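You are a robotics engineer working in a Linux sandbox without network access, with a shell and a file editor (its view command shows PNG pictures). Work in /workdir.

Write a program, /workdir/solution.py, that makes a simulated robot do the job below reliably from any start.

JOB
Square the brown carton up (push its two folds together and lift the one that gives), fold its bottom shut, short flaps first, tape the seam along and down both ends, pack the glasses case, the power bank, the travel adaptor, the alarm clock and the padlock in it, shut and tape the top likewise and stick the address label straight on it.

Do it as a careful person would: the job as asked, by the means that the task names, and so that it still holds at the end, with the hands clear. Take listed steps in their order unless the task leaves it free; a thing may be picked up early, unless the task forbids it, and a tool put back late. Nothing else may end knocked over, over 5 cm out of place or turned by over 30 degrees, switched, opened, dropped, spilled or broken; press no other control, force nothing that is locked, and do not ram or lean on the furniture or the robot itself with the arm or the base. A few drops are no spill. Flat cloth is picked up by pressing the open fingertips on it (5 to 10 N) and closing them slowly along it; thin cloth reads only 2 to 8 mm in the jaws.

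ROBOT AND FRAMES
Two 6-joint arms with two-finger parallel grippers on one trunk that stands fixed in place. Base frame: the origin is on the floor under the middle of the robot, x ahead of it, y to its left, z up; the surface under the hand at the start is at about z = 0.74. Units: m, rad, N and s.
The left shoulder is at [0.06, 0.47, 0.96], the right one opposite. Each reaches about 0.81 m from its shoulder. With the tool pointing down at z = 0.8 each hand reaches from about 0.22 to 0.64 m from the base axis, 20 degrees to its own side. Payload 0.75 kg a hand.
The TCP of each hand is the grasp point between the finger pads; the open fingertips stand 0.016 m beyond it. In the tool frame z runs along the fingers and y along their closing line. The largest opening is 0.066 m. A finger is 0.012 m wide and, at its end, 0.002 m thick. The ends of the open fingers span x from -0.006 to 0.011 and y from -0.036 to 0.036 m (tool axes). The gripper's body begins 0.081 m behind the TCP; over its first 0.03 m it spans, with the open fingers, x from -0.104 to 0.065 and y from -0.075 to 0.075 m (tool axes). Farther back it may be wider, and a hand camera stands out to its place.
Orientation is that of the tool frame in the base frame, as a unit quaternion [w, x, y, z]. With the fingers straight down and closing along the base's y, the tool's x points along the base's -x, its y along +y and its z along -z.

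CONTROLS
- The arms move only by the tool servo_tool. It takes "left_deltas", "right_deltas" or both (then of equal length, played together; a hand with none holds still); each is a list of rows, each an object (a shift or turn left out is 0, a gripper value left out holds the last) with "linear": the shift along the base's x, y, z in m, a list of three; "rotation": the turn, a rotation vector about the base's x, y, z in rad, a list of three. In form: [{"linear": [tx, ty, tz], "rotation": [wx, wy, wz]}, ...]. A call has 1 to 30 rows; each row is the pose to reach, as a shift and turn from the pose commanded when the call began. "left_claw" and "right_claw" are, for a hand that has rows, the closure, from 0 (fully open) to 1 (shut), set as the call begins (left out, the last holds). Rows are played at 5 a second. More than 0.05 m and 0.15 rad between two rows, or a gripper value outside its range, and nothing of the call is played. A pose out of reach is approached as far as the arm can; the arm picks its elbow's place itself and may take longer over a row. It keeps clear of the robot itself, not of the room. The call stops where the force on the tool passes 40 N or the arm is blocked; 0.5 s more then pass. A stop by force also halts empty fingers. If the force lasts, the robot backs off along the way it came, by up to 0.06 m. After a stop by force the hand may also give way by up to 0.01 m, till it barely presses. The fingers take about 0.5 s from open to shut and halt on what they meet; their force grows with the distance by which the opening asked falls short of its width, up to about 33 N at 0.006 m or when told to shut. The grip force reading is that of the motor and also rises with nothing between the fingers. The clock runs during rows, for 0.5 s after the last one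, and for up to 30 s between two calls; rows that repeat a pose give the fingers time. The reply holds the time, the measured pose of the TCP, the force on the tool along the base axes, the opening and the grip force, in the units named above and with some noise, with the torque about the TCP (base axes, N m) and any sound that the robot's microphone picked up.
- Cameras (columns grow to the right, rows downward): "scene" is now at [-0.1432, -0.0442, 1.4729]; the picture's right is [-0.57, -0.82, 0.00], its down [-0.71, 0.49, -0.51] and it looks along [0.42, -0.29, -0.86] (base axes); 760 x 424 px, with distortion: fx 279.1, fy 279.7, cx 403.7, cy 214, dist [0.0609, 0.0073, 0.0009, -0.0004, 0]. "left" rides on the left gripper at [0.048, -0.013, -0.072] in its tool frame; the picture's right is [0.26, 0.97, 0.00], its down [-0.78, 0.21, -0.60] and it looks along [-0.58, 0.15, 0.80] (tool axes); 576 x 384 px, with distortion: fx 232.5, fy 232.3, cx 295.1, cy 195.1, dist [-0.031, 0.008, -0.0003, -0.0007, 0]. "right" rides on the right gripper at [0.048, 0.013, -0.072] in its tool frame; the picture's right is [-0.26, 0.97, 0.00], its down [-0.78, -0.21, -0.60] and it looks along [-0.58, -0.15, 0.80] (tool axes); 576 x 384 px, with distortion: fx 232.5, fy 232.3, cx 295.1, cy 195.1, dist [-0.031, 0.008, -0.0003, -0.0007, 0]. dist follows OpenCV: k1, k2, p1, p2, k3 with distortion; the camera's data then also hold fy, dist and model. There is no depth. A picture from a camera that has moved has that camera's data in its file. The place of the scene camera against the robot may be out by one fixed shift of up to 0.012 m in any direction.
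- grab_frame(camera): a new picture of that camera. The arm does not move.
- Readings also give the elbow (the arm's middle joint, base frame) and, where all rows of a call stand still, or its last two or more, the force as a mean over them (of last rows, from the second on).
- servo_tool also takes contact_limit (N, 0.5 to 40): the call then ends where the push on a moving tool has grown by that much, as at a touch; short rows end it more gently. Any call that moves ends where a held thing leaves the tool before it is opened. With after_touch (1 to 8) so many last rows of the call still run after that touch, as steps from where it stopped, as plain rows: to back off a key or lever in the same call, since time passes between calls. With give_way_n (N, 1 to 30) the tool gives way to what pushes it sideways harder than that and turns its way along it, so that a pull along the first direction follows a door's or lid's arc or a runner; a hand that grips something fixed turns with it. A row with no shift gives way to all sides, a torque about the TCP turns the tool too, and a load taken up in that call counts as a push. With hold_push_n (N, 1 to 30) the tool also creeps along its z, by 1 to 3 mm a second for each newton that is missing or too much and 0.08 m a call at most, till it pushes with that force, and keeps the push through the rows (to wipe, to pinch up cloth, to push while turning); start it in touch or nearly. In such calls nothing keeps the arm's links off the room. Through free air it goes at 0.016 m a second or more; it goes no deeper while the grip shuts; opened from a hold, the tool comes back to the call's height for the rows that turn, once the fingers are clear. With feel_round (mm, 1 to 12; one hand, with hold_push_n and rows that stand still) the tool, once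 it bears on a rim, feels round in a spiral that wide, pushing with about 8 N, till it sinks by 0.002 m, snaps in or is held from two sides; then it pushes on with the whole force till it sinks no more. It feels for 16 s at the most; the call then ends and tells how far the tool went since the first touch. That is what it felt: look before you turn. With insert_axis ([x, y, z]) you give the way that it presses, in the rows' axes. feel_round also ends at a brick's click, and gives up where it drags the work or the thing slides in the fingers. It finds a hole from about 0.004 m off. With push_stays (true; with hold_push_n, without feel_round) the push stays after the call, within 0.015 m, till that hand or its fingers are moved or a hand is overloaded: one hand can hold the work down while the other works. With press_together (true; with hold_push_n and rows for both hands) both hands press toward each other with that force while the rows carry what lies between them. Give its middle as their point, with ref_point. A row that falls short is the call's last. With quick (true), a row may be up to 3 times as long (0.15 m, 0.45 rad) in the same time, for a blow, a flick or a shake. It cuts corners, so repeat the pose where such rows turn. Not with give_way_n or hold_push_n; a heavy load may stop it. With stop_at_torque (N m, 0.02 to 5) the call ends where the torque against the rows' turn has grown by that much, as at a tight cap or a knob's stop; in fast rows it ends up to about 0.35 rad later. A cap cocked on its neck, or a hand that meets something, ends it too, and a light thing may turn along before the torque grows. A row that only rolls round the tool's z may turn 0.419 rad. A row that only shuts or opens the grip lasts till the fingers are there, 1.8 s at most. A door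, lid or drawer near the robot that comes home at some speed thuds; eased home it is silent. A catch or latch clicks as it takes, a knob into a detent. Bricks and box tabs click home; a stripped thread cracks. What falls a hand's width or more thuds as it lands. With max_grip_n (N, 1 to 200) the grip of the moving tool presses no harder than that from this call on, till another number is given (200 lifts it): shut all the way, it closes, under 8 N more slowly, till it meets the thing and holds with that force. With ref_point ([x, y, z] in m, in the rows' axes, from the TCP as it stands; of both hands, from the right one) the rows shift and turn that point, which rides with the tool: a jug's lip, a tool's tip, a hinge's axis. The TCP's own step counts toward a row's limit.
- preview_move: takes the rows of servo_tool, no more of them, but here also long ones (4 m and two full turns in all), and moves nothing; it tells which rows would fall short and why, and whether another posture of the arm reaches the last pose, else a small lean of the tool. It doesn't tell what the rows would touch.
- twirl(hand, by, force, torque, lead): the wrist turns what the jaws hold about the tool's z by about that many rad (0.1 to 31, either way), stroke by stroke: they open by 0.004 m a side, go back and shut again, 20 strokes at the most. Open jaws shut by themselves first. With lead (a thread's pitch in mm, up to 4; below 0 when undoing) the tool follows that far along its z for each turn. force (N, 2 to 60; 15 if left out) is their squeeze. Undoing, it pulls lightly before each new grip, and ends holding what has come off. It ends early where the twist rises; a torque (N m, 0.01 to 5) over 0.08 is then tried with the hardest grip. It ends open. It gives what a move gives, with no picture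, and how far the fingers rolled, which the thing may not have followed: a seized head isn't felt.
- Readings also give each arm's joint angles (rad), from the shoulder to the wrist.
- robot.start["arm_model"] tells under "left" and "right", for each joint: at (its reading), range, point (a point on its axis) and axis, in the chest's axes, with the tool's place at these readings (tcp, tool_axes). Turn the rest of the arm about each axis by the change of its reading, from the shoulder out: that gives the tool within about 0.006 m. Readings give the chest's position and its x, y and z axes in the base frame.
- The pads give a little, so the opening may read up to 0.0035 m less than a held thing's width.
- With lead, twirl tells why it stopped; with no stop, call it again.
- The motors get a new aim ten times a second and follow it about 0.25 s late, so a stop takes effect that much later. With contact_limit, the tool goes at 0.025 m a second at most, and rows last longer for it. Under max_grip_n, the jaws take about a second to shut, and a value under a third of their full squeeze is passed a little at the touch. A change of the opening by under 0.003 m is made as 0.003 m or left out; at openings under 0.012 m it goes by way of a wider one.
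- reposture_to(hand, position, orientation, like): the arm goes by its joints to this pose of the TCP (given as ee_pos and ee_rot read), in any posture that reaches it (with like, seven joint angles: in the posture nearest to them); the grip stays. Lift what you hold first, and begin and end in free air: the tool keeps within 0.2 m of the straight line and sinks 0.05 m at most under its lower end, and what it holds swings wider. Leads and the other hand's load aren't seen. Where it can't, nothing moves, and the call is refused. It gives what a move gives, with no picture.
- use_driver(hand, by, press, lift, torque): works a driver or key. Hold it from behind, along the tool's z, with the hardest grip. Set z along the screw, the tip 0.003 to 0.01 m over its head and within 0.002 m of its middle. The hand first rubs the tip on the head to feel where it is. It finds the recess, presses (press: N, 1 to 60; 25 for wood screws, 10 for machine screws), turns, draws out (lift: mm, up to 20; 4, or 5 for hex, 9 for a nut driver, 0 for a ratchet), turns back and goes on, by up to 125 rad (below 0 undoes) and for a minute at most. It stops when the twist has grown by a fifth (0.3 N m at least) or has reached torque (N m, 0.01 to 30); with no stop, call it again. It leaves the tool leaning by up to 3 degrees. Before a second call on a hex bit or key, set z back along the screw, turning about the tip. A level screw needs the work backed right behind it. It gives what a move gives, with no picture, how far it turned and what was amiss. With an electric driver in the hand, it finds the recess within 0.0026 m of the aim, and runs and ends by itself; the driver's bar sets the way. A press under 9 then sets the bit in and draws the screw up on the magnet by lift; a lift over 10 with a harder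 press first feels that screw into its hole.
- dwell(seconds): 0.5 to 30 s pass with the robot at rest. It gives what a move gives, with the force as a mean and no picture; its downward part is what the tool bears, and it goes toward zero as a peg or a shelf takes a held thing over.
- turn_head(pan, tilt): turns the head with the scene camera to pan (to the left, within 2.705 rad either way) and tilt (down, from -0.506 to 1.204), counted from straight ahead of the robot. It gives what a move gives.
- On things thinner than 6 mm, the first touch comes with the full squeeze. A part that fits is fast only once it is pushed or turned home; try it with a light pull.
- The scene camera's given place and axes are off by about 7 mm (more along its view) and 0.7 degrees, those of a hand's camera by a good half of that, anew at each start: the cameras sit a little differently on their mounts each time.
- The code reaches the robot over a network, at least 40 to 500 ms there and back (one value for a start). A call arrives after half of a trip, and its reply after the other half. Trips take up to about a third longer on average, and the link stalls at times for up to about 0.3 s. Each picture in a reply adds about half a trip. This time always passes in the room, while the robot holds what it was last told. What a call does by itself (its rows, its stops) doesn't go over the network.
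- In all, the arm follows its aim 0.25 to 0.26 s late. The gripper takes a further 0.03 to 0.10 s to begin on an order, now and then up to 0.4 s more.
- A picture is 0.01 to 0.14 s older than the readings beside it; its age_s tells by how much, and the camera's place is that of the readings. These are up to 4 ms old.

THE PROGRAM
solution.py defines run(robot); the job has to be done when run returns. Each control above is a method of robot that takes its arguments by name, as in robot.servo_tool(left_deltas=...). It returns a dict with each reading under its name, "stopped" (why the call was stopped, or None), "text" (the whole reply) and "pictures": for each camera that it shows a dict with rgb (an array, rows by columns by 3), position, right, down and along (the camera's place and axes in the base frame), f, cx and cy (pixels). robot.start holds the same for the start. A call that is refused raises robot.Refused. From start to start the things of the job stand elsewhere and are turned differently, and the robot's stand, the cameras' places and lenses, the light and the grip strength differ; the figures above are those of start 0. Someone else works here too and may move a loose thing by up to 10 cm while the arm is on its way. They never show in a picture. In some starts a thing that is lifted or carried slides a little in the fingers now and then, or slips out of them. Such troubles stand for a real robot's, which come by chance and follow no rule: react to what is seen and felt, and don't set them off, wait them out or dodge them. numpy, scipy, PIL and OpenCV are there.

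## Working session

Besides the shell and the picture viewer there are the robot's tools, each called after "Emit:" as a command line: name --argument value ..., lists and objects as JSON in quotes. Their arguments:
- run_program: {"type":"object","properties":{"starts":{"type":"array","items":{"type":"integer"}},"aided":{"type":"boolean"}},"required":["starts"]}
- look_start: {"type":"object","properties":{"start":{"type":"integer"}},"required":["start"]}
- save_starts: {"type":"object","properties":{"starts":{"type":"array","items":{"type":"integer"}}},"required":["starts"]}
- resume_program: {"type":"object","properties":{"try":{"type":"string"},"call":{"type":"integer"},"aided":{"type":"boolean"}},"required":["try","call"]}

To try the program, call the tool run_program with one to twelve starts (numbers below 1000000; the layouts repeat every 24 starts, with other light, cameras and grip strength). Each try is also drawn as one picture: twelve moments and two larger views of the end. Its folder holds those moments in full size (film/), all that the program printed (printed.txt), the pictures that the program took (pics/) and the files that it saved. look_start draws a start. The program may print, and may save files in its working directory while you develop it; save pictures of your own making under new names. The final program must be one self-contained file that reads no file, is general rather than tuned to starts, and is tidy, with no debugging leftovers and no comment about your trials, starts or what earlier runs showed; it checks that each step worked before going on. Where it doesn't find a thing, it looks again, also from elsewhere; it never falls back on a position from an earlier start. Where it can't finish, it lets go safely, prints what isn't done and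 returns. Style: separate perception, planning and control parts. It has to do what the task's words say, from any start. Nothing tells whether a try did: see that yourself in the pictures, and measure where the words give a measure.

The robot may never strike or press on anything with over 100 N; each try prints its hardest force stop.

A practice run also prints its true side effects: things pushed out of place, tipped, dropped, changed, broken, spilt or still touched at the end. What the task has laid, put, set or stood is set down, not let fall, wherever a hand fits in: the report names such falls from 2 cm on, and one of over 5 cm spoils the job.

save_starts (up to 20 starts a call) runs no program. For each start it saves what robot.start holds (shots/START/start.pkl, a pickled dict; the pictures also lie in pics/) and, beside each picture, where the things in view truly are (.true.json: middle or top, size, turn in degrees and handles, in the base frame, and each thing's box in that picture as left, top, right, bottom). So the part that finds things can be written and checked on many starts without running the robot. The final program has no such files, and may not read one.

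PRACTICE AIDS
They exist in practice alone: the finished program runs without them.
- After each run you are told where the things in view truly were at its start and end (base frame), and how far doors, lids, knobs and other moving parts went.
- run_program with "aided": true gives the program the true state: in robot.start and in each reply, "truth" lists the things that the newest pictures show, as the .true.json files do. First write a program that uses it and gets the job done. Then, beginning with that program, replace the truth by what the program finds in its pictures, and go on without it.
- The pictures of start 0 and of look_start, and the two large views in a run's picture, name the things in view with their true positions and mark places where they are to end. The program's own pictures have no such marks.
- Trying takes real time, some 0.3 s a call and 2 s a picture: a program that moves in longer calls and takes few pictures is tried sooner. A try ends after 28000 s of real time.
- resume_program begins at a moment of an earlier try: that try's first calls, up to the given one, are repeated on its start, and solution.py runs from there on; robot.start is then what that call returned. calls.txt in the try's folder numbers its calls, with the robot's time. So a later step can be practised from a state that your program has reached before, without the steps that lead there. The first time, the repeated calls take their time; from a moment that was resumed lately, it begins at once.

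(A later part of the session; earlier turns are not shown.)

Emit:
run_program --starts '[4008,4009,4010,4011,4012,4013,4014,4015,4016,4017,4018,4019]' --aided false

```text
start 4008: the program ran to its end; ended at 1835 s after 877 calls; force stops 0; side effects: none; picture: runs/144_start4008/film.png
truly, at the start (base frame, m): brown carton middle [0.463, -0.35, 0.742], turned -74.0 degrees; glasses case middle [0.347, 0.028, 0.757], turned 35.0 degrees; brown carton inside top [0.422, -0.362, 0.841], turned -74.0 degrees; power bank middle [0.388, -0.081, 0.751], turned -9.0 degrees; travel adaptor middle [0.293, -0.174, 0.759], turned 52.0 degrees; alarm clock middle [0.413, -0.169, 0.752], turned -84.0 degrees; padlock middle [0.582, -0.141, 0.749], turned -131.0 degrees; address label middle [0.545, 0.013, 0.815], turned -107.0 degrees; brown carton left bottom flap middle [0.365, -0.349, 0.749], turned to 0.0 degrees (shut 90.0, open 0.0); brown carton front bottom flap middle [0.369, -0.377, 0.742], turned to 0.0 degrees (shut 90.0, open 0.0); label feeder middle [0.563, 0.008, 0.777], turned -107.0 degrees; brown carton left wall middle [0.455, -0.324, 0.749], turned to 2.0 degrees (shut 90.0, open 0.0); brown carton back bottom flap middle [0.422, -0.565, 0.752], turned to 0.0 degrees (shut 90.0, open 0.0); brown carton back wall middle [0.516, -0.538, 0.752], turned to 178.0 degrees (shut 90.0, open 0.0); brown carton left top flap middle [0.546, -0.298, 0.749], turned to 0.0 degrees (shut 90.0, open 0.0); brown carton front top flap middle [0.557, -0.324, 0.742], turned to 0.0 degrees (shut 90.0, open 0.0)
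truly, at the end (base frame, m): brown carton middle [0.49, -0.208, 0.79], turned -66.0 degrees; glasses case middle [0.381, -0.315, 0.764], turned -64.0 degrees; brown carton inside top [0.399, -0.248, 0.748], turned -66.0 degrees; power bank middle [0.47, -0.293, 0.758], turned 111.0 degrees; travel adaptor middle [0.439, -0.219, 0.765], turned 25.0 degrees; alarm clock middle [0.327, -0.201, 0.76], turned 23.0 degrees; padlock middle [0.404, -0.148, 0.756], turned 28.0 degrees; address label middle [0.545, 0.013, 0.815], turned -107.0 degrees; folded teal t-shirt middle [0.419, 0.655, 0.771], turned -89.0 degrees; folded teal t-shirt middle [0.411, 0.646, 0.75], turned -91.0 degrees; brown carton back top flap middle [0.345, -0.272, 0.868], turned to 53.1 degrees (shut 90.0, open 0.0)
truly, parts that move: brown carton left bottom flap turns from 90 (shut) to 0 (open) degrees: 0 at the start, 0 to 107 on the way, 89.8 at the end; brown carton front bottom flap turns from 90 (shut) to 0 (open) degrees: 0 at the start, -0.1 to 90.3 on the way, 90 at the end; brown carton left wall turns from 90 (shut) to 0 (open) degrees: 2 at the start, 2 to 135 on the way, 89.8 at the end; brown carton back bottom flap turns from 90 (shut) to 0 (open) degrees: 0 at the start, -0.2 to 90.2 on the way, 90.1 at the end; brown carton back wall turns from 90 (shut) to 0 (open) degrees: 178 at the start, 45 to 178 on the way, 90.2 at the end; brown carton left top flap turns from 90 (shut) to 0 (open) degrees: 0 at the start, 0 to 103.9 on the way, 87.9 at the end; brown carton front top flap turns from 90 (shut) to 0 (open) degrees: 0 at the start, -2.7 to 90.2 on the way, 52.7 at the end; brown carton back top flap turns from 90 (shut) to 0 (open) degrees: 0 at the start, -2.3 to 90.3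 on the way, 53.1 at the end
clear_next: the alarm clock is not where it was
tape_shut: the tape gun is not where it was
tape_shut: the tape gun is not where it was
tape_shut: the tape gun is not where it was
tape_shut: the tape gun is not where it was
tape_shut: the tape gun is not where it was
tape_shut: the tape gun is not where it was
Not done: tape the top, stick the label on, put the tape gun back

start 4009: the program ran to its end; ended at 1767 s after 860 calls; force stops 1, the hardest at 40 N; side effects: none; picture: runs/144_start4009/film.png
truly, at the start (base frame, m): brown carton middle [0.371, -0.369, 0.742], turned -69.0 degrees; glasses case middle [0.407, 0.087, 0.757], turned 31.0 degrees; brown carton inside top [0.332, -0.384, 0.841], turned -69.0 degrees; power bank middle [0.284, -0.102, 0.751], turned 144.0 degrees; travel adaptor middle [0.307, -0.19, 0.759], turned 92.0 degrees; alarm clock middle [0.445, -0.072, 0.752], turned -160.0 degrees; padlock middle [0.606, -0.265, 0.749], turned 17.0 degrees; address label middle [0.544, -0.049, 0.815], turned -84.0 degrees; brown carton left wall middle [0.361, -0.343, 0.749], turned to 2.0 degrees (shut 90.0, open 0.0); brown carton left bottom flap middle [0.274, -0.377, 0.749], turned to 0.0 degrees (shut 90.0, open 0.0); brown carton front bottom flap middle [0.28, -0.405, 0.742], turned to 0.0 degrees (shut 90.0, open 0.0); brown carton left top flap middle [0.448, -0.309, 0.749], turned to 0.0 degrees (shut 90.0, open 0.0); label feeder middle [0.562, -0.047, 0.777], turned -84.0 degrees; brown carton front top flap middle [0.462, -0.334, 0.742], turned to 0.0 degrees (shut 90.0, open 0.0); brown carton back wall middle [0.442, -0.551, 0.752], turned to 178.0 degrees (shut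 90.0, open 0.0); brown carton back bottom flap middle [0.351, -0.586, 0.752], turned to 0.0 degrees (shut 90.0, open 0.0)
truly, at the end (base frame, m): address label middle [0.327, -0.248, 0.84], turned -157.0 degrees; folded teal t-shirt middle [0.419, 0.655, 0.771], turned -89.0 degrees; folded teal t-shirt middle [0.411, 0.646, 0.75], turned -91.0 degrees
truly, parts that move: brown carton left wall turns from 90 (shut) to 0 (open) degrees: 2 at the start, 2 to 135 on the way, 90 at the end; brown carton left bottom flap turns from 90 (shut) to 0 (open) degrees: 0 at the start, 0 to 107.9 on the way, 89.8 at the end; brown carton front bottom flap turns from 90 (shut) to 0 (open) degrees: 0 at the start, -0.6 to 90.3 on the way, 90 at the end; brown carton left top flap turns from 90 (shut) to 0 (open) degrees: 0 at the start, 0 to 104.2 on the way, 89.9 at the end; brown carton front top flap turns from 90 (shut) to 0 (open) degrees: 0 at the start, -3 to 90.2 on the way, 90.1 at the end; brown carton back wall turns from 90 (shut) to 0 (open) degrees: 178 at the start, 45 to 178 on the way, 90 at the end; brown carton back bottom flap turns from 90 (shut) to 0 (open) degrees: 0 at the start, -2.3 to 90.2 on the way, 90.1 at the end; brown carton back top flap turns from 90 (shut) to 0 (open) degrees: 0 at the start, -1.7 to 90.3 on the way, 90.2 at the end
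slide_flat: stopped in row 3 (right hand): the force on the tool passed its limit at 40 N (the readings are from after the stop); the commanded pose is now the measured one
slide_flat: an arm fell short
stick_label: an arm fell short
Done.

start 4010: the program ran to its end; ended at 914 s after 409 calls; force stops 0; side effects: none; picture: runs/144_start4010/film.png
truly, at the start (base frame, m): glasses case middle [0.468, 0.088, 0.757], turned 71.0 degrees; brown carton inside top [0.427, -0.347, 0.841], turned -91.0 degrees; power bank middle [0.365, 0.022, 0.751], turned -78.0 degrees; travel adaptor middle [0.361, -0.107, 0.759], turned -179.0 degrees; alarm clock middle [0.495, -0.143, 0.752], turned -147.0 degrees; padlock middle [0.636, -0.128, 0.749], turned 106.0 degrees; address label middle [0.598, 0.052, 0.815], turned -122.0 degrees; folded teal t-shirt middle [0.519, 0.655, 0.771], turned -89.0 degrees; folded teal t-shirt middle [0.511, 0.646, 0.75], turned -91.0 degrees; brown carton left bottom flap middle [0.375, -0.319, 0.749], turned to 0.0 degrees (shut 90.0, open 0.0); brown carton front bottom flap middle [0.371, -0.346, 0.742], turned to 0.0 degrees (shut 90.0, open 0.0); brown carton left wall middle [0.469, -0.321, 0.749], turned to 2.0 degrees (shut 90.0, open 0.0); brown carton back bottom flap middle [0.368, -0.541, 0.752], turned to 0.0 degrees (shut 90.0, open 0.0); brown carton back wall middle [0.465, -0.543, 0.752], turned to 178.0 degrees (shut 90.0, open 0.0); brown carton left top flap middle [0.563, -0.322, 0.749], turned to 0.0 degrees (shut 90.0, open 0.0); brown carton front top flap middle [0.566, -0.35, 0.742], turned to 0.0 degrees (shut 90.0, open 0.0)
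truly, at the end (base frame, m): brown carton middle [0.337, -0.277, 0.886], turned -65.0 degrees; glasses case middle [0.468, 0.088, 0.757], turned 71.0 degrees; brown carton inside top [0.427, -0.234, 0.929], turned -65.0 degrees; power bank middle [0.38, -0.933, 0.751], turned -90.0 degrees; travel adaptor middle [0.403, 0.185, 0.759], turned -179.0 degrees; alarm clock middle [0.562, 0.193, 0.752], turned -149.0 degrees; padlock middle [0.345, 0.107, 0.749], turned 149.0 degrees; address label middle [0.598, 0.052, 0.815], turned -122.0 degrees; brown carton front bottom flap middle [0.373, -0.26, 0.965], turned to 52.8 degrees (shut 90.0, open 0.0); brown carton right bottom flap middle [0.46, -0.304, 0.933], turned to 87.9 degrees (shut 90.0, open 0.0)
truly, parts that move: brown carton left bottom flap turns from 90 (shut) to 0 (open) degrees: 0 at the start, 0 to 107 on the way, 87.8 at the end; brown carton front bottom flap turns from 90 (shut) to 0 (open) degrees: 0 at the start, -0.2 to 90.3 on the way, 52.8 at the end; brown carton left wall turns from 90 (shut) to 0 (open) degrees: 2 at the start, 2 to 135 on the way, 89.9 at the end; brown carton back bottom flap turns from 90 (shut) to 0 (open) degrees: 0 at the start, -0.2 to 90.2 on the way, 53.1 at the end; brown carton back wall turns from 90 (shut) to 0 (open) degrees: 178 at the start, 45 to 178 on the way, 90.1 at the end; brown carton left top flap turns from 90 (shut) to 0 (open) degrees: 0 at the start, 0 to 0 on the way, 0 at the end; brown carton front top flap turns from 90 (shut) to 0 (open) degrees: 0 at the start, -2.7 to 5.8 on the way, 1.4 at the end; brown carton back top flap turns from 90 (shut) to 0 (open) degrees: 0 at the start, -0.5 to 3.6 on the way, 0.3 at the end
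tape_shut: stopped in row 8 (right hand): the held thing left the tool; the commanded pose is now the measured one
tape_shut: the tape gun lies out of reach
tape_shut: the tape gun lies out of reach
tape_shut: the tape gun lies out of reach
tape_shut: the tape gun lies out of reach
Not done: tape the bottom, check the tape gun, turn the carton over, pack the items, fold the top, tape the top, stick the label on, put the tape gun back

start 4011: the program ran to its end; ended at 1818 s after 868 calls; force stops 0; side effects: none; picture: runs/144_start4011/film.png
truly, at the start (base frame, m): glasses case middle [0.442, -0.014, 0.757], turned 3.0 degrees; brown carton inside top [0.403, -0.376, 0.841], turned -90.0 degrees; power bank middle [0.384, 0.084, 0.751], turned -179.0 degrees; travel adaptor middle [0.417, -0.104, 0.759], turned 49.0 degrees; alarm clock middle [0.505, -0.119, 0.752], turned -79.0 degrees; padlock middle [0.603, 0.049, 0.749], turned -107.0 degrees; address label middle [0.624, -0.125, 0.815], turned -98.0 degrees; folded teal t-shirt middle [0.519, 0.655, 0.771], turned -89.0 degrees; folded teal t-shirt middle [0.511, 0.646, 0.75], turned -91.0 degrees; brown carton front bottom flap middle [0.347, -0.376, 0.742], turned to 0.0 degrees (shut 90.0, open 0.0); brown carton left bottom flap middle [0.351, -0.349, 0.749], turned to 0.0 degrees (shut 90.0, open 0.0); brown carton back bottom flap middle [0.347, -0.571, 0.752], turned to 0.0 degrees (shut 90.0, open 0.0); brown carton left wall middle [0.445, -0.349, 0.749], turned to 2.0 degrees (shut 90.0, open 0.0); brown carton back wall middle [0.445, -0.571, 0.752], turned to 178.0 degrees (shut 90.0, open 0.0); brown carton left top flap middle [0.539, -0.349, 0.749], turned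 to 0.0 degrees (shut 90.0, open 0.0); brown carton front top flap middle [0.543, -0.376, 0.742], turned to 0.0 degrees (shut 90.0, open 0.0)
truly, at the end (base frame, m): brown carton middle [0.498, -0.158, 0.79], turned -53.0 degrees; address label middle [0.376, -0.235, 0.84], turned -142.0 degrees
truly, parts that move: brown carton front bottom flap turns from 90 (shut) to 0 (open) degrees: 0 at the start, -0.7 to 90.3 on the way, 90.1 at the end; brown carton left bottom flap turns from 90 (shut) to 0 (open) degrees: 0 at the start, 0 to 106.7 on the way, 89.8 at the end; brown carton back bottom flap turns from 90 (shut) to 0 (open) degrees: 0 at the start, -0.4 to 90.2 on the way, 90.1 at the end; brown carton left wall turns from 90 (shut) to 0 (open) degrees: 2 at the start, 2 to 135 on the way, 90.2 at the end; brown carton back wall turns from 90 (shut) to 0 (open) degrees: 178 at the start, 45 to 178 on the way, 89.8 at the end; brown carton left top flap turns from 90 (shut) to 0 (open) degrees: 0 at the start, 0 to 103.9 on the way, 89.9 at the end; brown carton front top flap turns from 90 (shut) to 0 (open) degrees: 0 at the start, -2 to 90.2 on the way, 90.1 at the end; brown carton back top flap turns from 90 (shut) to 0 (open) degrees: 0 at the start, -1.6 to 90.3 on the way, 90.2 at the end
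pack_next: the power bank is not where it was
Done.

start 4012: the program ran to its end; ended at 397 s after 190 calls; force stops 0; side effects: none; picture: runs/144_start4012/film.png
truly, at the start (base frame, m): glasses case middle [0.391, 0.138, 0.757], turned 92.0 degrees; brown carton inside top [0.49, -0.297, 0.841], turned -100.0 degrees; power bank middle [0.336, -0.13, 0.751], turned 140.0 degrees; travel adaptor middle [0.587, 0.142, 0.759], turned -94.0 degrees; alarm clock middle [0.601, -0.117, 0.752], turned 60.0 degrees; padlock middle [0.472, -0.101, 0.749], turned 58.0 degrees; address label middle [0.571, 0.017, 0.815], turned -87.0 degrees; folded teal t-shirt middle [0.469, 0.705, 0.771], turned -89.0 degrees; folded teal t-shirt middle [0.461, 0.696, 0.75], turned -91.0 degrees; brown carton front bottom flap middle [0.435, -0.288, 0.742], turned to 0.0 degrees (shut 90.0, open 0.0); brown carton left bottom flap middle [0.444, -0.261, 0.749], turned to 0.0 degrees (shut 90.0, open 0.0); brown carton back bottom flap middle [0.401, -0.48, 0.752], turned to 0.0 degrees (shut 90.0, open 0.0); brown carton right bottom flap middle [0.4, -0.507, 0.745], turned to -0.0 degrees (shut 90.0, open 0.0); brown carton left wall middle [0.536, -0.277, 0.749], turned to 2.0 degrees (shut 90.0, open 0.0); brown carton back wall middle [0.497, -0.497, 0.752], turned to 178.0 degrees (shut 90.0, open 0.0); brown carton left top flap middle [0.628, -0.294, 0.749], turned to 0.0 degrees (shut 90.0, open 0.0)
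truly, at the end (base frame, m): brown carton middle [0.382, -0.204, 0.742], turned -62.0 degrees; glasses case middle [0.391, 0.138, 0.757], turned 92.0 degrees; brown carton inside top [0.345, -0.224, 0.841], turned -62.0 degrees; power bank middle [0.339, -0.861, 0.751], turned 150.0 degrees; travel adaptor middle [0.587, 0.142, 0.759], turned -94.0 degrees; alarm clock middle [0.433, -0.902, 0.752], turned -1.0 degrees; padlock middle [0.325, -0.962, 0.749], turned 90.0 degrees; address label middle [0.571, 0.017, 0.815], turned -87.0 degrees; folded teal t-shirt middle [0.469, 0.705, 0.771], turned -89.0 degrees; brown carton back bottom flap middle [0.387, -0.422, 0.752], turned to 0.0 degrees (shut 90.0, open 0.0); folded teal t-shirt middle [0.461, 0.696, 0.75], turned -91.0 degrees
truly, parts that move: brown carton front bottom flap turns from 90 (shut) to 0 (open) degrees: 0 at the start, 0 to 0 on the way, 0 at the end; brown carton left bottom flap turns from 90 (shut) to 0 (open) degrees: 0 at the start, 0 to 0 on the way, 0 at the end; brown carton back bottom flap turns from 90 (shut) to 0 (open) degrees: 0 at the start, 0 to 0 on the way, 0 at the end; brown carton right bottom flap turns from 90 (shut) to 0 (open) degrees: -0 at the start, -0 to -0 on the way, 0 at the end; brown carton left wall turns from 90 (shut) to 0 (open) degrees: 2 at the start, 2 to 2 on the way, 2 at the end; brown carton back wall turns from 90 (shut) to 0 (open) degrees: 178 at the start, 178 to 178 on the way, 178 at the end; brown carton left top flap turns from 90 (shut) to 0 (open) degrees: 0 at the start, 0 to 0 on the way, 0 at the end; brown carton front top flap turns from 90 (shut) to 0 (open) degrees: 0 at the start, 0 to 0 on the way, 0 at the end
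slide_flat: the left arm does not reach
slide_flat: the left arm does not reach
slide_flat: the left arm does not reach
slide_flat: the left arm does not reach
slide_flat: the left arm does not reach
Not done: slide the flat carton into reach, square the carton up, stand it up, fold the bottom, tape the bottom, check the tape gun, turn the carton over, pack the items, fold the top, tape the top, stick the label on, put the tape gun back

start 4013: the program ran to its end; ended at 889 s after 399 calls; force stops 0; side effects: none; picture: runs/144_start4013/film.png
truly, at the start (base frame, m): brown carton middle [0.399, -0.353, 0.742], turned -85.0 degrees; glasses case middle [0.386, 0.136, 0.757], turned 74.0 degrees; brown carton inside top [0.357, -0.357, 0.841], turned -85.0 degrees; power bank middle [0.431, -0.06, 0.751], turned -94.0 degrees; travel adaptor middle [0.26, -0.168, 0.759], turned -68.0 degrees; alarm clock middle [0.339, -0.153, 0.752], turned -101.0 degrees; padlock middle [0.572, -0.167, 0.749], turned -108.0 degrees; address label middle [0.559, -0.018, 0.815], turned -75.0 degrees; label feeder middle [0.576, -0.013, 0.777], turned -75.0 degrees; brown carton left bottom flap middle [0.303, -0.334, 0.749], turned to 0.0 degrees (shut 90.0, open 0.0); brown carton front bottom flap middle [0.302, -0.362, 0.742], turned to 0.0 degrees (shut 90.0, open 0.0); brown carton left wall middle [0.396, -0.325, 0.749], turned to 2.0 degrees (shut 90.0, open 0.0); brown carton back bottom flap middle [0.32, -0.556, 0.752], turned to 0.0 degrees (shut 90.0, open 0.0); brown carton back wall middle [0.417, -0.547, 0.752], turned to 178.0 degrees (shut 90.0, open 0.0); brown carton left top flap middle [0.49, -0.317, 0.749], turned to 0.0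 degrees (shut 90.0, open 0.0); brown carton front top flap middle [0.496, -0.344, 0.742], turned to 0.0 degrees (shut 90.0, open 0.0)
truly, at the end (base frame, m): brown carton middle [0.328, -0.31, 0.886], turned -60.0 degrees; glasses case middle [0.405, 0.138, 0.757], turned 90.0 degrees; brown carton inside top [0.415, -0.261, 0.929], turned -60.0 degrees; power bank middle [0.315, -0.962, 0.751], turned -90.0 degrees; travel adaptor middle [0.259, -0.76, 0.759], turned -92.0 degrees; alarm clock middle [0.528, 0.099, 0.752], turned -90.0 degrees; padlock middle [0.279, 0.076, 0.749], turned 0.0 degrees; address label middle [0.588, -0.005, 0.816], turned -116.0 degrees; folded teal t-shirt middle [0.419, 0.655, 0.771], turned -89.0 degrees; folded teal t-shirt middle [0.411, 0.646, 0.75], turned -91.0 degrees; brown carton front bottom flap middle [0.371, -0.286, 0.934], turned to 90.2 degrees (shut 90.0, open 0.0)
truly, parts that move: brown carton left bottom flap turns from 90 (shut) to 0 (open) degrees: 0 at the start, 0 to 106.9 on the way, 90 at the end; brown carton front bottom flap turns from 90 (shut) to 0 (open) degrees: 0 at the start, 0 to 90.3 on the way, 90.2 at the end; brown carton left wall turns from 90 (shut) to 0 (open) degrees: 2 at the start, 2 to 135 on the way, 90 at the end; brown carton back bottom flap turns from 90 (shut) to 0 (open) degrees: 0 at the start, 0 to 90.2 on the way, 90.2 at the end; brown carton back wall turns from 90 (shut) to 0 (open) degrees: 178 at the start, 45 to 178 on the way, 90 at the end; brown carton left top flap turns from 90 (shut) to 0 (open) degrees: 0 at the start, 0 to 0 on the way, -0 at the end; brown carton front top flap turns from 90 (shut) to 0 (open) degrees: 0 at the start, -2.7 to 5 on the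 way, 1.3 at the end; brown carton back top flap turns from 90 (shut) to 0 (open) degrees: 0 at the start, -0.5 to 4.1 on the way, 0.1 at the end
tape_shut: stopped in row 30 (right hand): the held thing left the tool; the commanded pose is now the measured one
return_gun: there is no room for the right hand
Not done: check the tape gun, turn the carton over, pack the items, fold the top, tape the top, stick the label on, put the tape gun back

start 4014: the program ran to its end; ended at 2089 s after 831 calls; force stops 0; side effects: none; picture: runs/144_start4014/film.png
truly, at the start (base frame, m): glasses case middle [0.421, 0.25, 0.757], turned -121.0 degrees; brown carton inside top [0.495, -0.167, 0.841], turned -119.0 degrees; power bank middle [0.373, 0.082, 0.751], turned -11.0 degrees; travel adaptor middle [0.315, -0.051, 0.759], turned -51.0 degrees; alarm clock middle [0.471, 0.043, 0.752], turned 168.0 degrees; padlock middle [0.552, 0.21, 0.749], turned 60.0 degrees; address label middle [0.629, 0.053, 0.815], turned -68.0 degrees; brown carton front bottom flap middle [0.447, -0.14, 0.742], turned to 0.0 degrees (shut 90.0, open 0.0); brown carton left bottom flap middle [0.464, -0.118, 0.749], turned to 0.0 degrees (shut 90.0, open 0.0); brown carton back bottom flap middle [0.352, -0.31, 0.752], turned to 0.0 degrees (shut 90.0, open 0.0); brown carton right bottom flap middle [0.341, -0.336, 0.745], turned to -0.0 degrees (shut 90.0, open 0.0); brown carton left wall middle [0.546, -0.164, 0.749], turned to 2.0 degrees (shut 90.0, open 0.0); brown carton back wall middle [0.437, -0.358, 0.752], turned to 178.0 degrees (shut 90.0, open 0.0); label feeder middle [0.646, 0.06, 0.777], turned -68.0 degrees; brown carton left top flap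 middle [0.627, -0.21, 0.749], turned to 0.0 degrees (shut 90.0, open 0.0); brown carton front top flap middle [0.617, -0.236, 0.742], turned to 0.0 degrees (shut 90.0, open 0.0)
truly, at the end (base frame, m): address label middle [0.325, -0.231, 0.84], turned -154.0 degrees
truly, parts that move: brown carton front bottom flap turns from 90 (shut) to 0 (open) degrees: 0 at the start, -0.2 to 90.3 on the way, 90 at the end; brown carton left bottom flap turns from 90 (shut) to 0 (open) degrees: 0 at the start, 0 to 107.1 on the way, 89.8 at the end; brown carton back bottom flap turns from 90 (shut) to 0 (open) degrees: 0 at the start, 0 to 90.2 on the way, 90 at the end; brown carton right bottom flap turns from 90 (shut) to 0 (open) degrees: -0 at the start, -0 to 122.3 on the way, 89.8 at the end; brown carton left wall turns from 90 (shut) to 0 (open) degrees: 2 at the start, 2 to 135 on the way, 89.9 at the end; brown carton back wall turns from 90 (shut) to 0 (open) degrees: 178 at the start, 45 to 178 on the way, 90.1 at the end; brown carton left top flap turns from 90 (shut) to 0 (open) degrees: 0 at the start, 0 to 107.3 on the way, 89.9 at the end; brown carton front top flap turns from 90 (shut) to 0 (open) degrees: 0 at the start, -2 to 90.2 on the way, 90 at the end
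Done.

start 4015: the program ran to its end; ended at 1738 s after 843 calls; force stops 0; side effects: none; picture: runs/144_start4015/film.png
truly, at the start (base frame, m): glasses case middle [0.435, 0.219, 0.757], turned 166.0 degrees; brown carton inside top [0.513, -0.276, 0.841], turned -93.0 degrees; power bank middle [0.385, 0.066, 0.751], turned 107.0 degrees; travel adaptor middle [0.407, -0.086, 0.759], turned -54.0 degrees; alarm clock middle [0.522, 0.024, 0.752], turned -133.0 degrees; padlock middle [0.634, -0.103, 0.749], turned 97.0 degrees; address label middle [0.64, 0.1, 0.815], turned -65.0 degrees; folded teal t-shirt middle [0.519, 0.755, 0.771], turned -89.0 degrees; folded teal t-shirt middle [0.511, 0.746, 0.75], turned -91.0 degrees; brown carton front bottom flap middle [0.457, -0.273, 0.742], turned to 0.0 degrees (shut 90.0, open 0.0); brown carton left bottom flap middle [0.462, -0.246, 0.749], turned to 0.0 degrees (shut 90.0, open 0.0); brown carton back bottom flap middle [0.449, -0.468, 0.752], turned to 0.0 degrees (shut 90.0, open 0.0); brown carton right bottom flap middle [0.451, -0.496, 0.745], turned to -0.0 degrees (shut 90.0, open 0.0); brown carton left wall middle [0.556, -0.25, 0.749], turned to 2.0 degrees (shut 90.0, open 0.0); brown carton back wall middle [0.546, -0.472, 0.752], turned to 178.0 degrees (shut 90.0, open 0.0); brown carton left top flap middle [0.649, -0.254, 0.749], turned to 0.0 degrees (shut 90.0, open 0.0)
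truly, at the end (base frame, m): address label middle [0.383, -0.214, 0.84], turned -151.0 degrees
truly, parts that move: brown carton front bottom flap turns from 90 (shut) to 0 (open) degrees: 0 at the start, -0.8 to 90.3 on the way, 90 at the end; brown carton left bottom flap turns from 90 (shut) to 0 (open) degrees: 0 at the start, 0 to 105.8 on the way, 89.8 at the end; brown carton back bottom flap turns from 90 (shut) to 0 (open) degrees: 0 at the start, 0 to 90.2 on the way, 90.1 at the end; brown carton right bottom flap turns from 90 (shut) to 0 (open) degrees: -0 at the start, -0 to 120.9 on the way, 89.8 at the end; brown carton left wall turns from 90 (shut) to 0 (open) degrees: 2 at the start, 2 to 135 on the way, 90.2 at the end; brown carton back wall turns from 90 (shut) to 0 (open) degrees: 178 at the start, 45 to 178 on the way, 89.8 at the end; brown carton left top flap turns from 90 (shut) to 0 (open) degrees: 0 at the start, 0 to 106 on the way, 89.9 at the end; brown carton front top flap turns from 90 (shut) to 0 (open) degrees: 0 at the start, -2.4 to 90.2 on the way, 90.1 at the end
pack_next: stopped in row 4 (right hand): the held thing left the tool; the commanded pose is now the measured one
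Done.

start 4016: the program ran to its end; ended at 1004 s after 351 calls; force stops 1, the hardest at 41 N; side effects: none; picture: runs/144_start4016/film.png
truly, at the start (base frame, m): brown carton middle [0.412, -0.213, 0.742], turned -87.0 degrees; glasses case middle [0.403, 0.158, 0.757], turned 85.0 degrees; brown carton inside top [0.37, -0.215, 0.841], turned -87.0 degrees; power bank middle [0.502, 0.092, 0.751], turned -6.0 degrees; travel adaptor middle [0.336, 0.021, 0.759], turned 73.0 degrees; alarm clock middle [0.462, -0.022, 0.752], turned 103.0 degrees; padlock middle [0.546, -0.014, 0.749], turned 75.0 degrees; address label middle [0.511, 0.2, 0.815], turned -89.0 degrees; brown carton back wall middle [0.422, -0.407, 0.752], turned to 178.0 degrees (shut 90.0, open 0.0); brown carton back top flap middle [0.52, -0.402, 0.752], turned to 0.0 degrees (shut 90.0, open 0.0); brown carton left wall middle [0.411, -0.185, 0.749], turned to 2.0 degrees (shut 90.0, open 0.0); brown carton front top flap middle [0.51, -0.208, 0.742], turned to 0.0 degrees (shut 90.0, open 0.0); brown carton back bottom flap middle [0.325, -0.412, 0.752], turned to 0.0 degrees (shut 90.0, open 0.0); brown carton left top flap middle [0.504, -0.18, 0.749], turned to 0.0 degrees (shut 90.0, open 0.0); brown carton front bottom flap middle [0.315, -0.218, 0.742], turned to 0.0 degrees (shut 90.0, open 0.0); brown carton left bottom flap middle [0.317, -0.19, 0.749], turned to 0.0 degrees (shut 90.0, open 0.0)
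truly, at the end (base frame, m): brown carton middle [0.412, -0.213, 0.742], turned -87.0 degrees; glasses case middle [0.378, 0.236, 0.757], turned 60.0 degrees; brown carton inside top [0.37, -0.215, 0.841], turned -87.0 degrees; power bank middle [0.502, 0.092, 0.751], turned -6.0 degrees; travel adaptor middle [0.288, -0.602, 0.759], turned 90.0 degrees; alarm clock middle [0.306, -0.784, 0.752], turned 119.0 degrees; padlock middle [0.512, 0.327, 0.749], turned 30.0 degrees; address label middle [0.511, 0.2, 0.815], turned -89.0 degrees; brown carton back bottom flap middle [0.325, -0.412, 0.752], turned to 0.0 degrees (shut 90.0, open 0.0)
truly, parts that move: brown carton back wall turns from 90 (shut) to 0 (open) degrees: 178 at the start, 178 to 178 on the way, 178 at the end; brown carton back top flap turns from 90 (shut) to 0 (open) degrees: 0 at the start, 0 to 0 on the way, 0 at the end; brown carton left wall turns from 90 (shut) to 0 (open) degrees: 2 at the start, 2 to 2 on the way, 2 at the end; brown carton front top flap turns from 90 (shut) to 0 (open) degrees: 0 at the start, 0 to 0 on the way, 0 at the end; brown carton back bottom flap turns from 90 (shut) to 0 (open) degrees: 0 at the start, 0 to 0 on the way, 0 at the end; brown carton left top flap turns from 90 (shut) to 0 (open) degrees: 0 at the start, 0 to 0 on the way, 0 at the end; brown carton front bottom flap turns from 90 (shut) to 0 (open) degrees: 0 at the start, 0 to 0 on the way, 0 at the end; brown carton left bottom flap turns from 90 (shut) to 0 (open) degrees: 0 at the start, 0 to 0 on the way, 0 at the end
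clear_next: stopped in row 5 (left hand): the force on the tool passed its limit at 41 N (the readings are from after the stop); the commanded pose is now the measured one
Not done: make room, slide the flat carton into reach, square the carton up, stand it up, fold the bottom, tape the bottom, check the tape gun, turn the carton over, pack the items, fold the top, tape the top, stick the label on, put the tape gun back

start 4017: the program ran to its end; ended at 950 s after 450 calls; force stops 0; side effects: none; picture: runs/144_start4017/film.png
truly, at the start (base frame, m): glasses case middle [0.418, 0.102, 0.757], turned 3.0 degrees; brown carton inside top [0.482, -0.252, 0.841], turned -99.0 degrees; power bank middle [0.432, 0.015, 0.751], turned 7.0 degrees; travel adaptor middle [0.361, -0.066, 0.759], turned -38.0 degrees; alarm clock middle [0.464, 0.228, 0.752], turned -124.0 degrees; padlock middle [0.541, 0.021, 0.749], turned 174.0 degrees; address label middle [0.652, 0.112, 0.815], turned -121.0 degrees; brown carton left bottom flap middle [0.435, -0.216, 0.749], turned to 0.0 degrees (shut 90.0, open 0.0); brown carton front bottom flap middle [0.427, -0.243, 0.742], turned to 0.0 degrees (shut 90.0, open 0.0); folded teal t-shirt middle [0.519, 0.755, 0.771], turned -89.0 degrees; folded teal t-shirt middle [0.511, 0.746, 0.75], turned -91.0 degrees; brown carton left wall middle [0.528, -0.231, 0.749], turned to 2.0 degrees (shut 90.0, open 0.0); brown carton back bottom flap middle [0.397, -0.436, 0.752], turned to 0.0 degrees (shut 90.0, open 0.0); brown carton right bottom flap middle [0.397, -0.464, 0.745], turned to -0.0 degrees (shut 90.0, open 0.0); brown carton left top flap middle [0.62, -0.245, 0.749], turned to 0.0 degrees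 (shut 90.0, open 0.0); brown carton back wall middle [0.494, -0.451, 0.752], turned to 178.0 degrees (shut 90.0, open 0.0)
truly, at the end (base frame, m): brown carton middle [0.856, -0.165, 0.905], turned -82.0 degrees; glasses case middle [0.463, 0.121, 0.757], turned 0.0 degrees; brown carton inside top [0.807, -0.171, 0.809], turned -82.0 degrees; power bank middle [0.421, -0.776, 0.751], turned -1.0 degrees; travel adaptor middle [0.5, -0.818, 0.759], turned -31.0 degrees; alarm clock middle [0.464, 0.228, 0.752], turned -124.0 degrees; padlock middle [0.346, -0.854, 0.749], turned 144.0 degrees; address label middle [0.652, 0.112, 0.815], turned -121.0 degrees
truly, parts that move: brown carton left bottom flap turns from 90 (shut) to 0 (open) degrees: 0 at the start, 0 to 105.5 on the way, 89.9 at the end; brown carton front bottom flap turns from 90 (shut) to 0 (open) degrees: 0 at the start, -0.8 to 90.3 on the way, 90.1 at the end; brown carton left wall turns from 90 (shut) to 0 (open) degrees: 2 at the start, 2 to 135 on the way, 90 at the end; brown carton back bottom flap turns from 90 (shut) to 0 (open) degrees: 0 at the start, 0 to 90.2 on the way, 90.1 at the end; brown carton right bottom flap turns from 90 (shut) to 0 (open) degrees: -0 at the start, -0 to 121.6 on the way, 89.9 at the end; brown carton left top flap turns from 90 (shut) to 0 (open) degrees: 0 at the start, 0 to 1 on the way, 0.3 at the end; brown carton back wall turns from 90 (shut) to 0 (open) degrees: 178 at the start, 45 to 178 on the way, 90 at the end; brown carton front top flap turns from 90 (shut) to 0 (open) degrees: 0 at the start, -3.3 to 4 on the way, -1.4 at the end
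turn_over: the carton is not to be made out
turn_over: the carton is not to be made out
turn_over: the carton is not to be made out
turn_over: the carton is not to be made out
turn_over: the carton is not to be made out
Not done: turn the carton over, pack the items, fold the top, tape the top, stick the label on, put the tape gun back

start 4018: the program ran to its end; ended at 1871 s after 888 calls; force stops 0; side effects: none; picture: runs/144_start4018/film.png
truly, at the start (base frame, m): brown carton middle [0.497, -0.245, 0.742], turned -90.0 degrees; glasses case middle [0.418, 0.185, 0.757], turned 161.0 degrees; brown carton inside top [0.455, -0.245, 0.841], turned -90.0 degrees; power bank middle [0.388, -0.053, 0.751], turned 66.0 degrees; travel adaptor middle [0.516, 0.043, 0.759], turned 98.0 degrees; alarm clock middle [0.487, -0.058, 0.752], turned -95.0 degrees; padlock middle [0.433, 0.07, 0.749], turned 15.0 degrees; address label middle [0.63, 0.067, 0.815], turned -90.0 degrees; brown carton left bottom flap middle [0.403, -0.217, 0.749], turned to 0.0 degrees (shut 90.0, open 0.0); brown carton front bottom flap middle [0.399, -0.245, 0.742], turned to 0.0 degrees (shut 90.0, open 0.0); brown carton left wall middle [0.497, -0.217, 0.749], turned to 2.0 degrees (shut 90.0, open 0.0); label feeder middle [0.648, 0.067, 0.777], turned -90.0 degrees; brown carton back bottom flap middle [0.399, -0.44, 0.752], turned to 0.0 degrees (shut 90.0, open 0.0); brown carton left top flap middle [0.591, -0.217, 0.749], turned to 0.0 degrees (shut 90.0, open 0.0); brown carton right bottom flap middle [0.403, -0.468, 0.745], turned to -0.0 degrees (shut 90.0, open 0.0); brown carton front top flap middle [0.595, -0.245, 0.742], turned to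 0.0 degrees (shut 90.0, open 0.0)
truly, at the end (base frame, m): address label middle [0.35, -0.206, 0.84], turned -174.0 degrees
truly, parts that move: brown carton left bottom flap turns from 90 (shut) to 0 (open) degrees: 0 at the start, 0 to 107.1 on the way, 89.8 at the end; brown carton front bottom flap turns from 90 (shut) to 0 (open) degrees: 0 at the start, -1.2 to 90.3 on the way, 90.1 at the end; brown carton left wall turns from 90 (shut) to 0 (open) degrees: 2 at the start, 2 to 135 on the way, 90 at the end; brown carton back bottom flap turns from 90 (shut) to 0 (open) degrees: 0 at the start, -1.2 to 90.2 on the way, 90.1 at the end; brown carton left top flap turns from 90 (shut) to 0 (open) degrees: 0 at the start, 0 to 105.1 on the way, 89.9 at the end; brown carton right bottom flap turns from 90 (shut) to 0 (open) degrees: -0 at the start, -0 to 122.2 on the way, 89.8 at the end; brown carton front top flap turns from 90 (shut) to 0 (open) degrees: 0 at the start, -3.4 to 90.2 on the way, 90 at the end; brown carton back wall turns from 90 (shut) to 0 (open) degrees: 178 at the start, 45 to 178 on the way, 90 at the end
square: the left arm cannot follow a move
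pack_next: the padlock is not where it was
Done.

start 4019: the program ran to its end; ended at 2595 s after 1221 calls; force stops 0; side effects: none; picture: runs/144_start4019/film.png
truly, at the start (base frame, m): glasses case middle [0.59, 0.324, 0.757], turned -3.0 degrees; brown carton inside top [0.465, -0.14, 0.841], turned -94.0 degrees; power bank middle [0.497, 0.214, 0.751], turned 3.0 degrees; travel adaptor middle [0.448, 0.108, 0.759], turned -139.0 degrees; alarm clock middle [0.454, 0.337, 0.752], turned -50.0 degrees; padlock middle [0.579, 0.043, 0.749], turned 32.0 degrees; address label middle [0.634, 0.211, 0.815], turned -97.0 degrees; brown carton left bottom flap middle [0.415, -0.109, 0.749], turned to 0.0 degrees (shut 90.0, open 0.0); brown carton front bottom flap middle [0.409, -0.136, 0.742], turned to 0.0 degrees (shut 90.0, open 0.0); brown carton left wall middle [0.509, -0.115, 0.749], turned to 2.0 degrees (shut 90.0, open 0.0); brown carton back bottom flap middle [0.396, -0.331, 0.752], turned to 0.0 degrees (shut 90.0, open 0.0); brown carton back wall middle [0.493, -0.337, 0.752], turned to 178.0 degrees (shut 90.0, open 0.0); folded teal t-shirt middle [0.569, 0.905, 0.771], turned -89.0 degrees; brown carton left top flap middle [0.602, -0.122, 0.749], turned to 0.0 degrees (shut 90.0, open 0.0); folded teal t-shirt middle [0.561, 0.896, 0.75], turned -91.0 degrees; brown carton front top flap middle [0.604, -0.15, 0.742], turned to 0.0 degrees (shut 90.0, open 0.0)
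truly, at the end (base frame, m): address label middle [0.418, -0.177, 0.84], turned -169.0 degrees
truly, parts that move: brown carton left bottom flap turns from 90 (shut) to 0 (open) degrees: 0 at the start, 0 to 106.1 on the way, 89.8 at the end; brown carton front bottom flap turns from 90 (shut) to 0 (open) degrees: 0 at the start, -0.3 to 90.3 on the way, 90.1 at the end; brown carton left wall turns from 90 (shut) to 0 (open) degrees: 2 at the start, 2 to 135 on the way, 90.1 at the end; brown carton back bottom flap turns from 90 (shut) to 0 (open) degrees: 0 at the start, -0.7 to 90.3 on the way, 90.1 at the end; brown carton back wall turns from 90 (shut) to 0 (open) degrees: 178 at the start, 45 to 178 on the way, 89.9 at the end; brown carton left top flap turns from 90 (shut) to 0 (open) degrees: 0 at the start, 0 to 106.3 on the way, 89.9 at the end; brown carton front top flap turns from 90 (shut) to 0 (open) degrees: 0 at the start, -3.2 to 90.2 on the way, 90.1 at the end; brown carton back top flap turns from 90 (shut) to 0 (open) degrees: 0 at the start, -2.3 to 90.3 on the way, 90.1 at the end
tape_shut: the seam stays partly bare
pack_next: stopped in row 4 (left hand): the held thing left the tool; the commanded pose is now the measured one
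Done.
```

```bash
cd /workdir
ls runs/144_start4008 runs/144_start4008/pics | head -20; tail -5 runs/144_start4008/calls.txt | cut -c1-300
```

```text
runs/144_start4008:
calls.txt
film
film.png
pics
printed.txt
solution.py

runs/144_start4008/pics:
000_left.json
000_left.png
000_right.json
000_right.png
000_scene.json
000_scene.png
007_scene.json
007_scene.png
008_scene.json
008_scene.png
009_left.json
873 1831.4 s servo_tool
874 1832.4 s servo_tool
875 1833.3 s reposture_to
876 1834.4 s servo_tool
877 1835.2 s reposture_to
```

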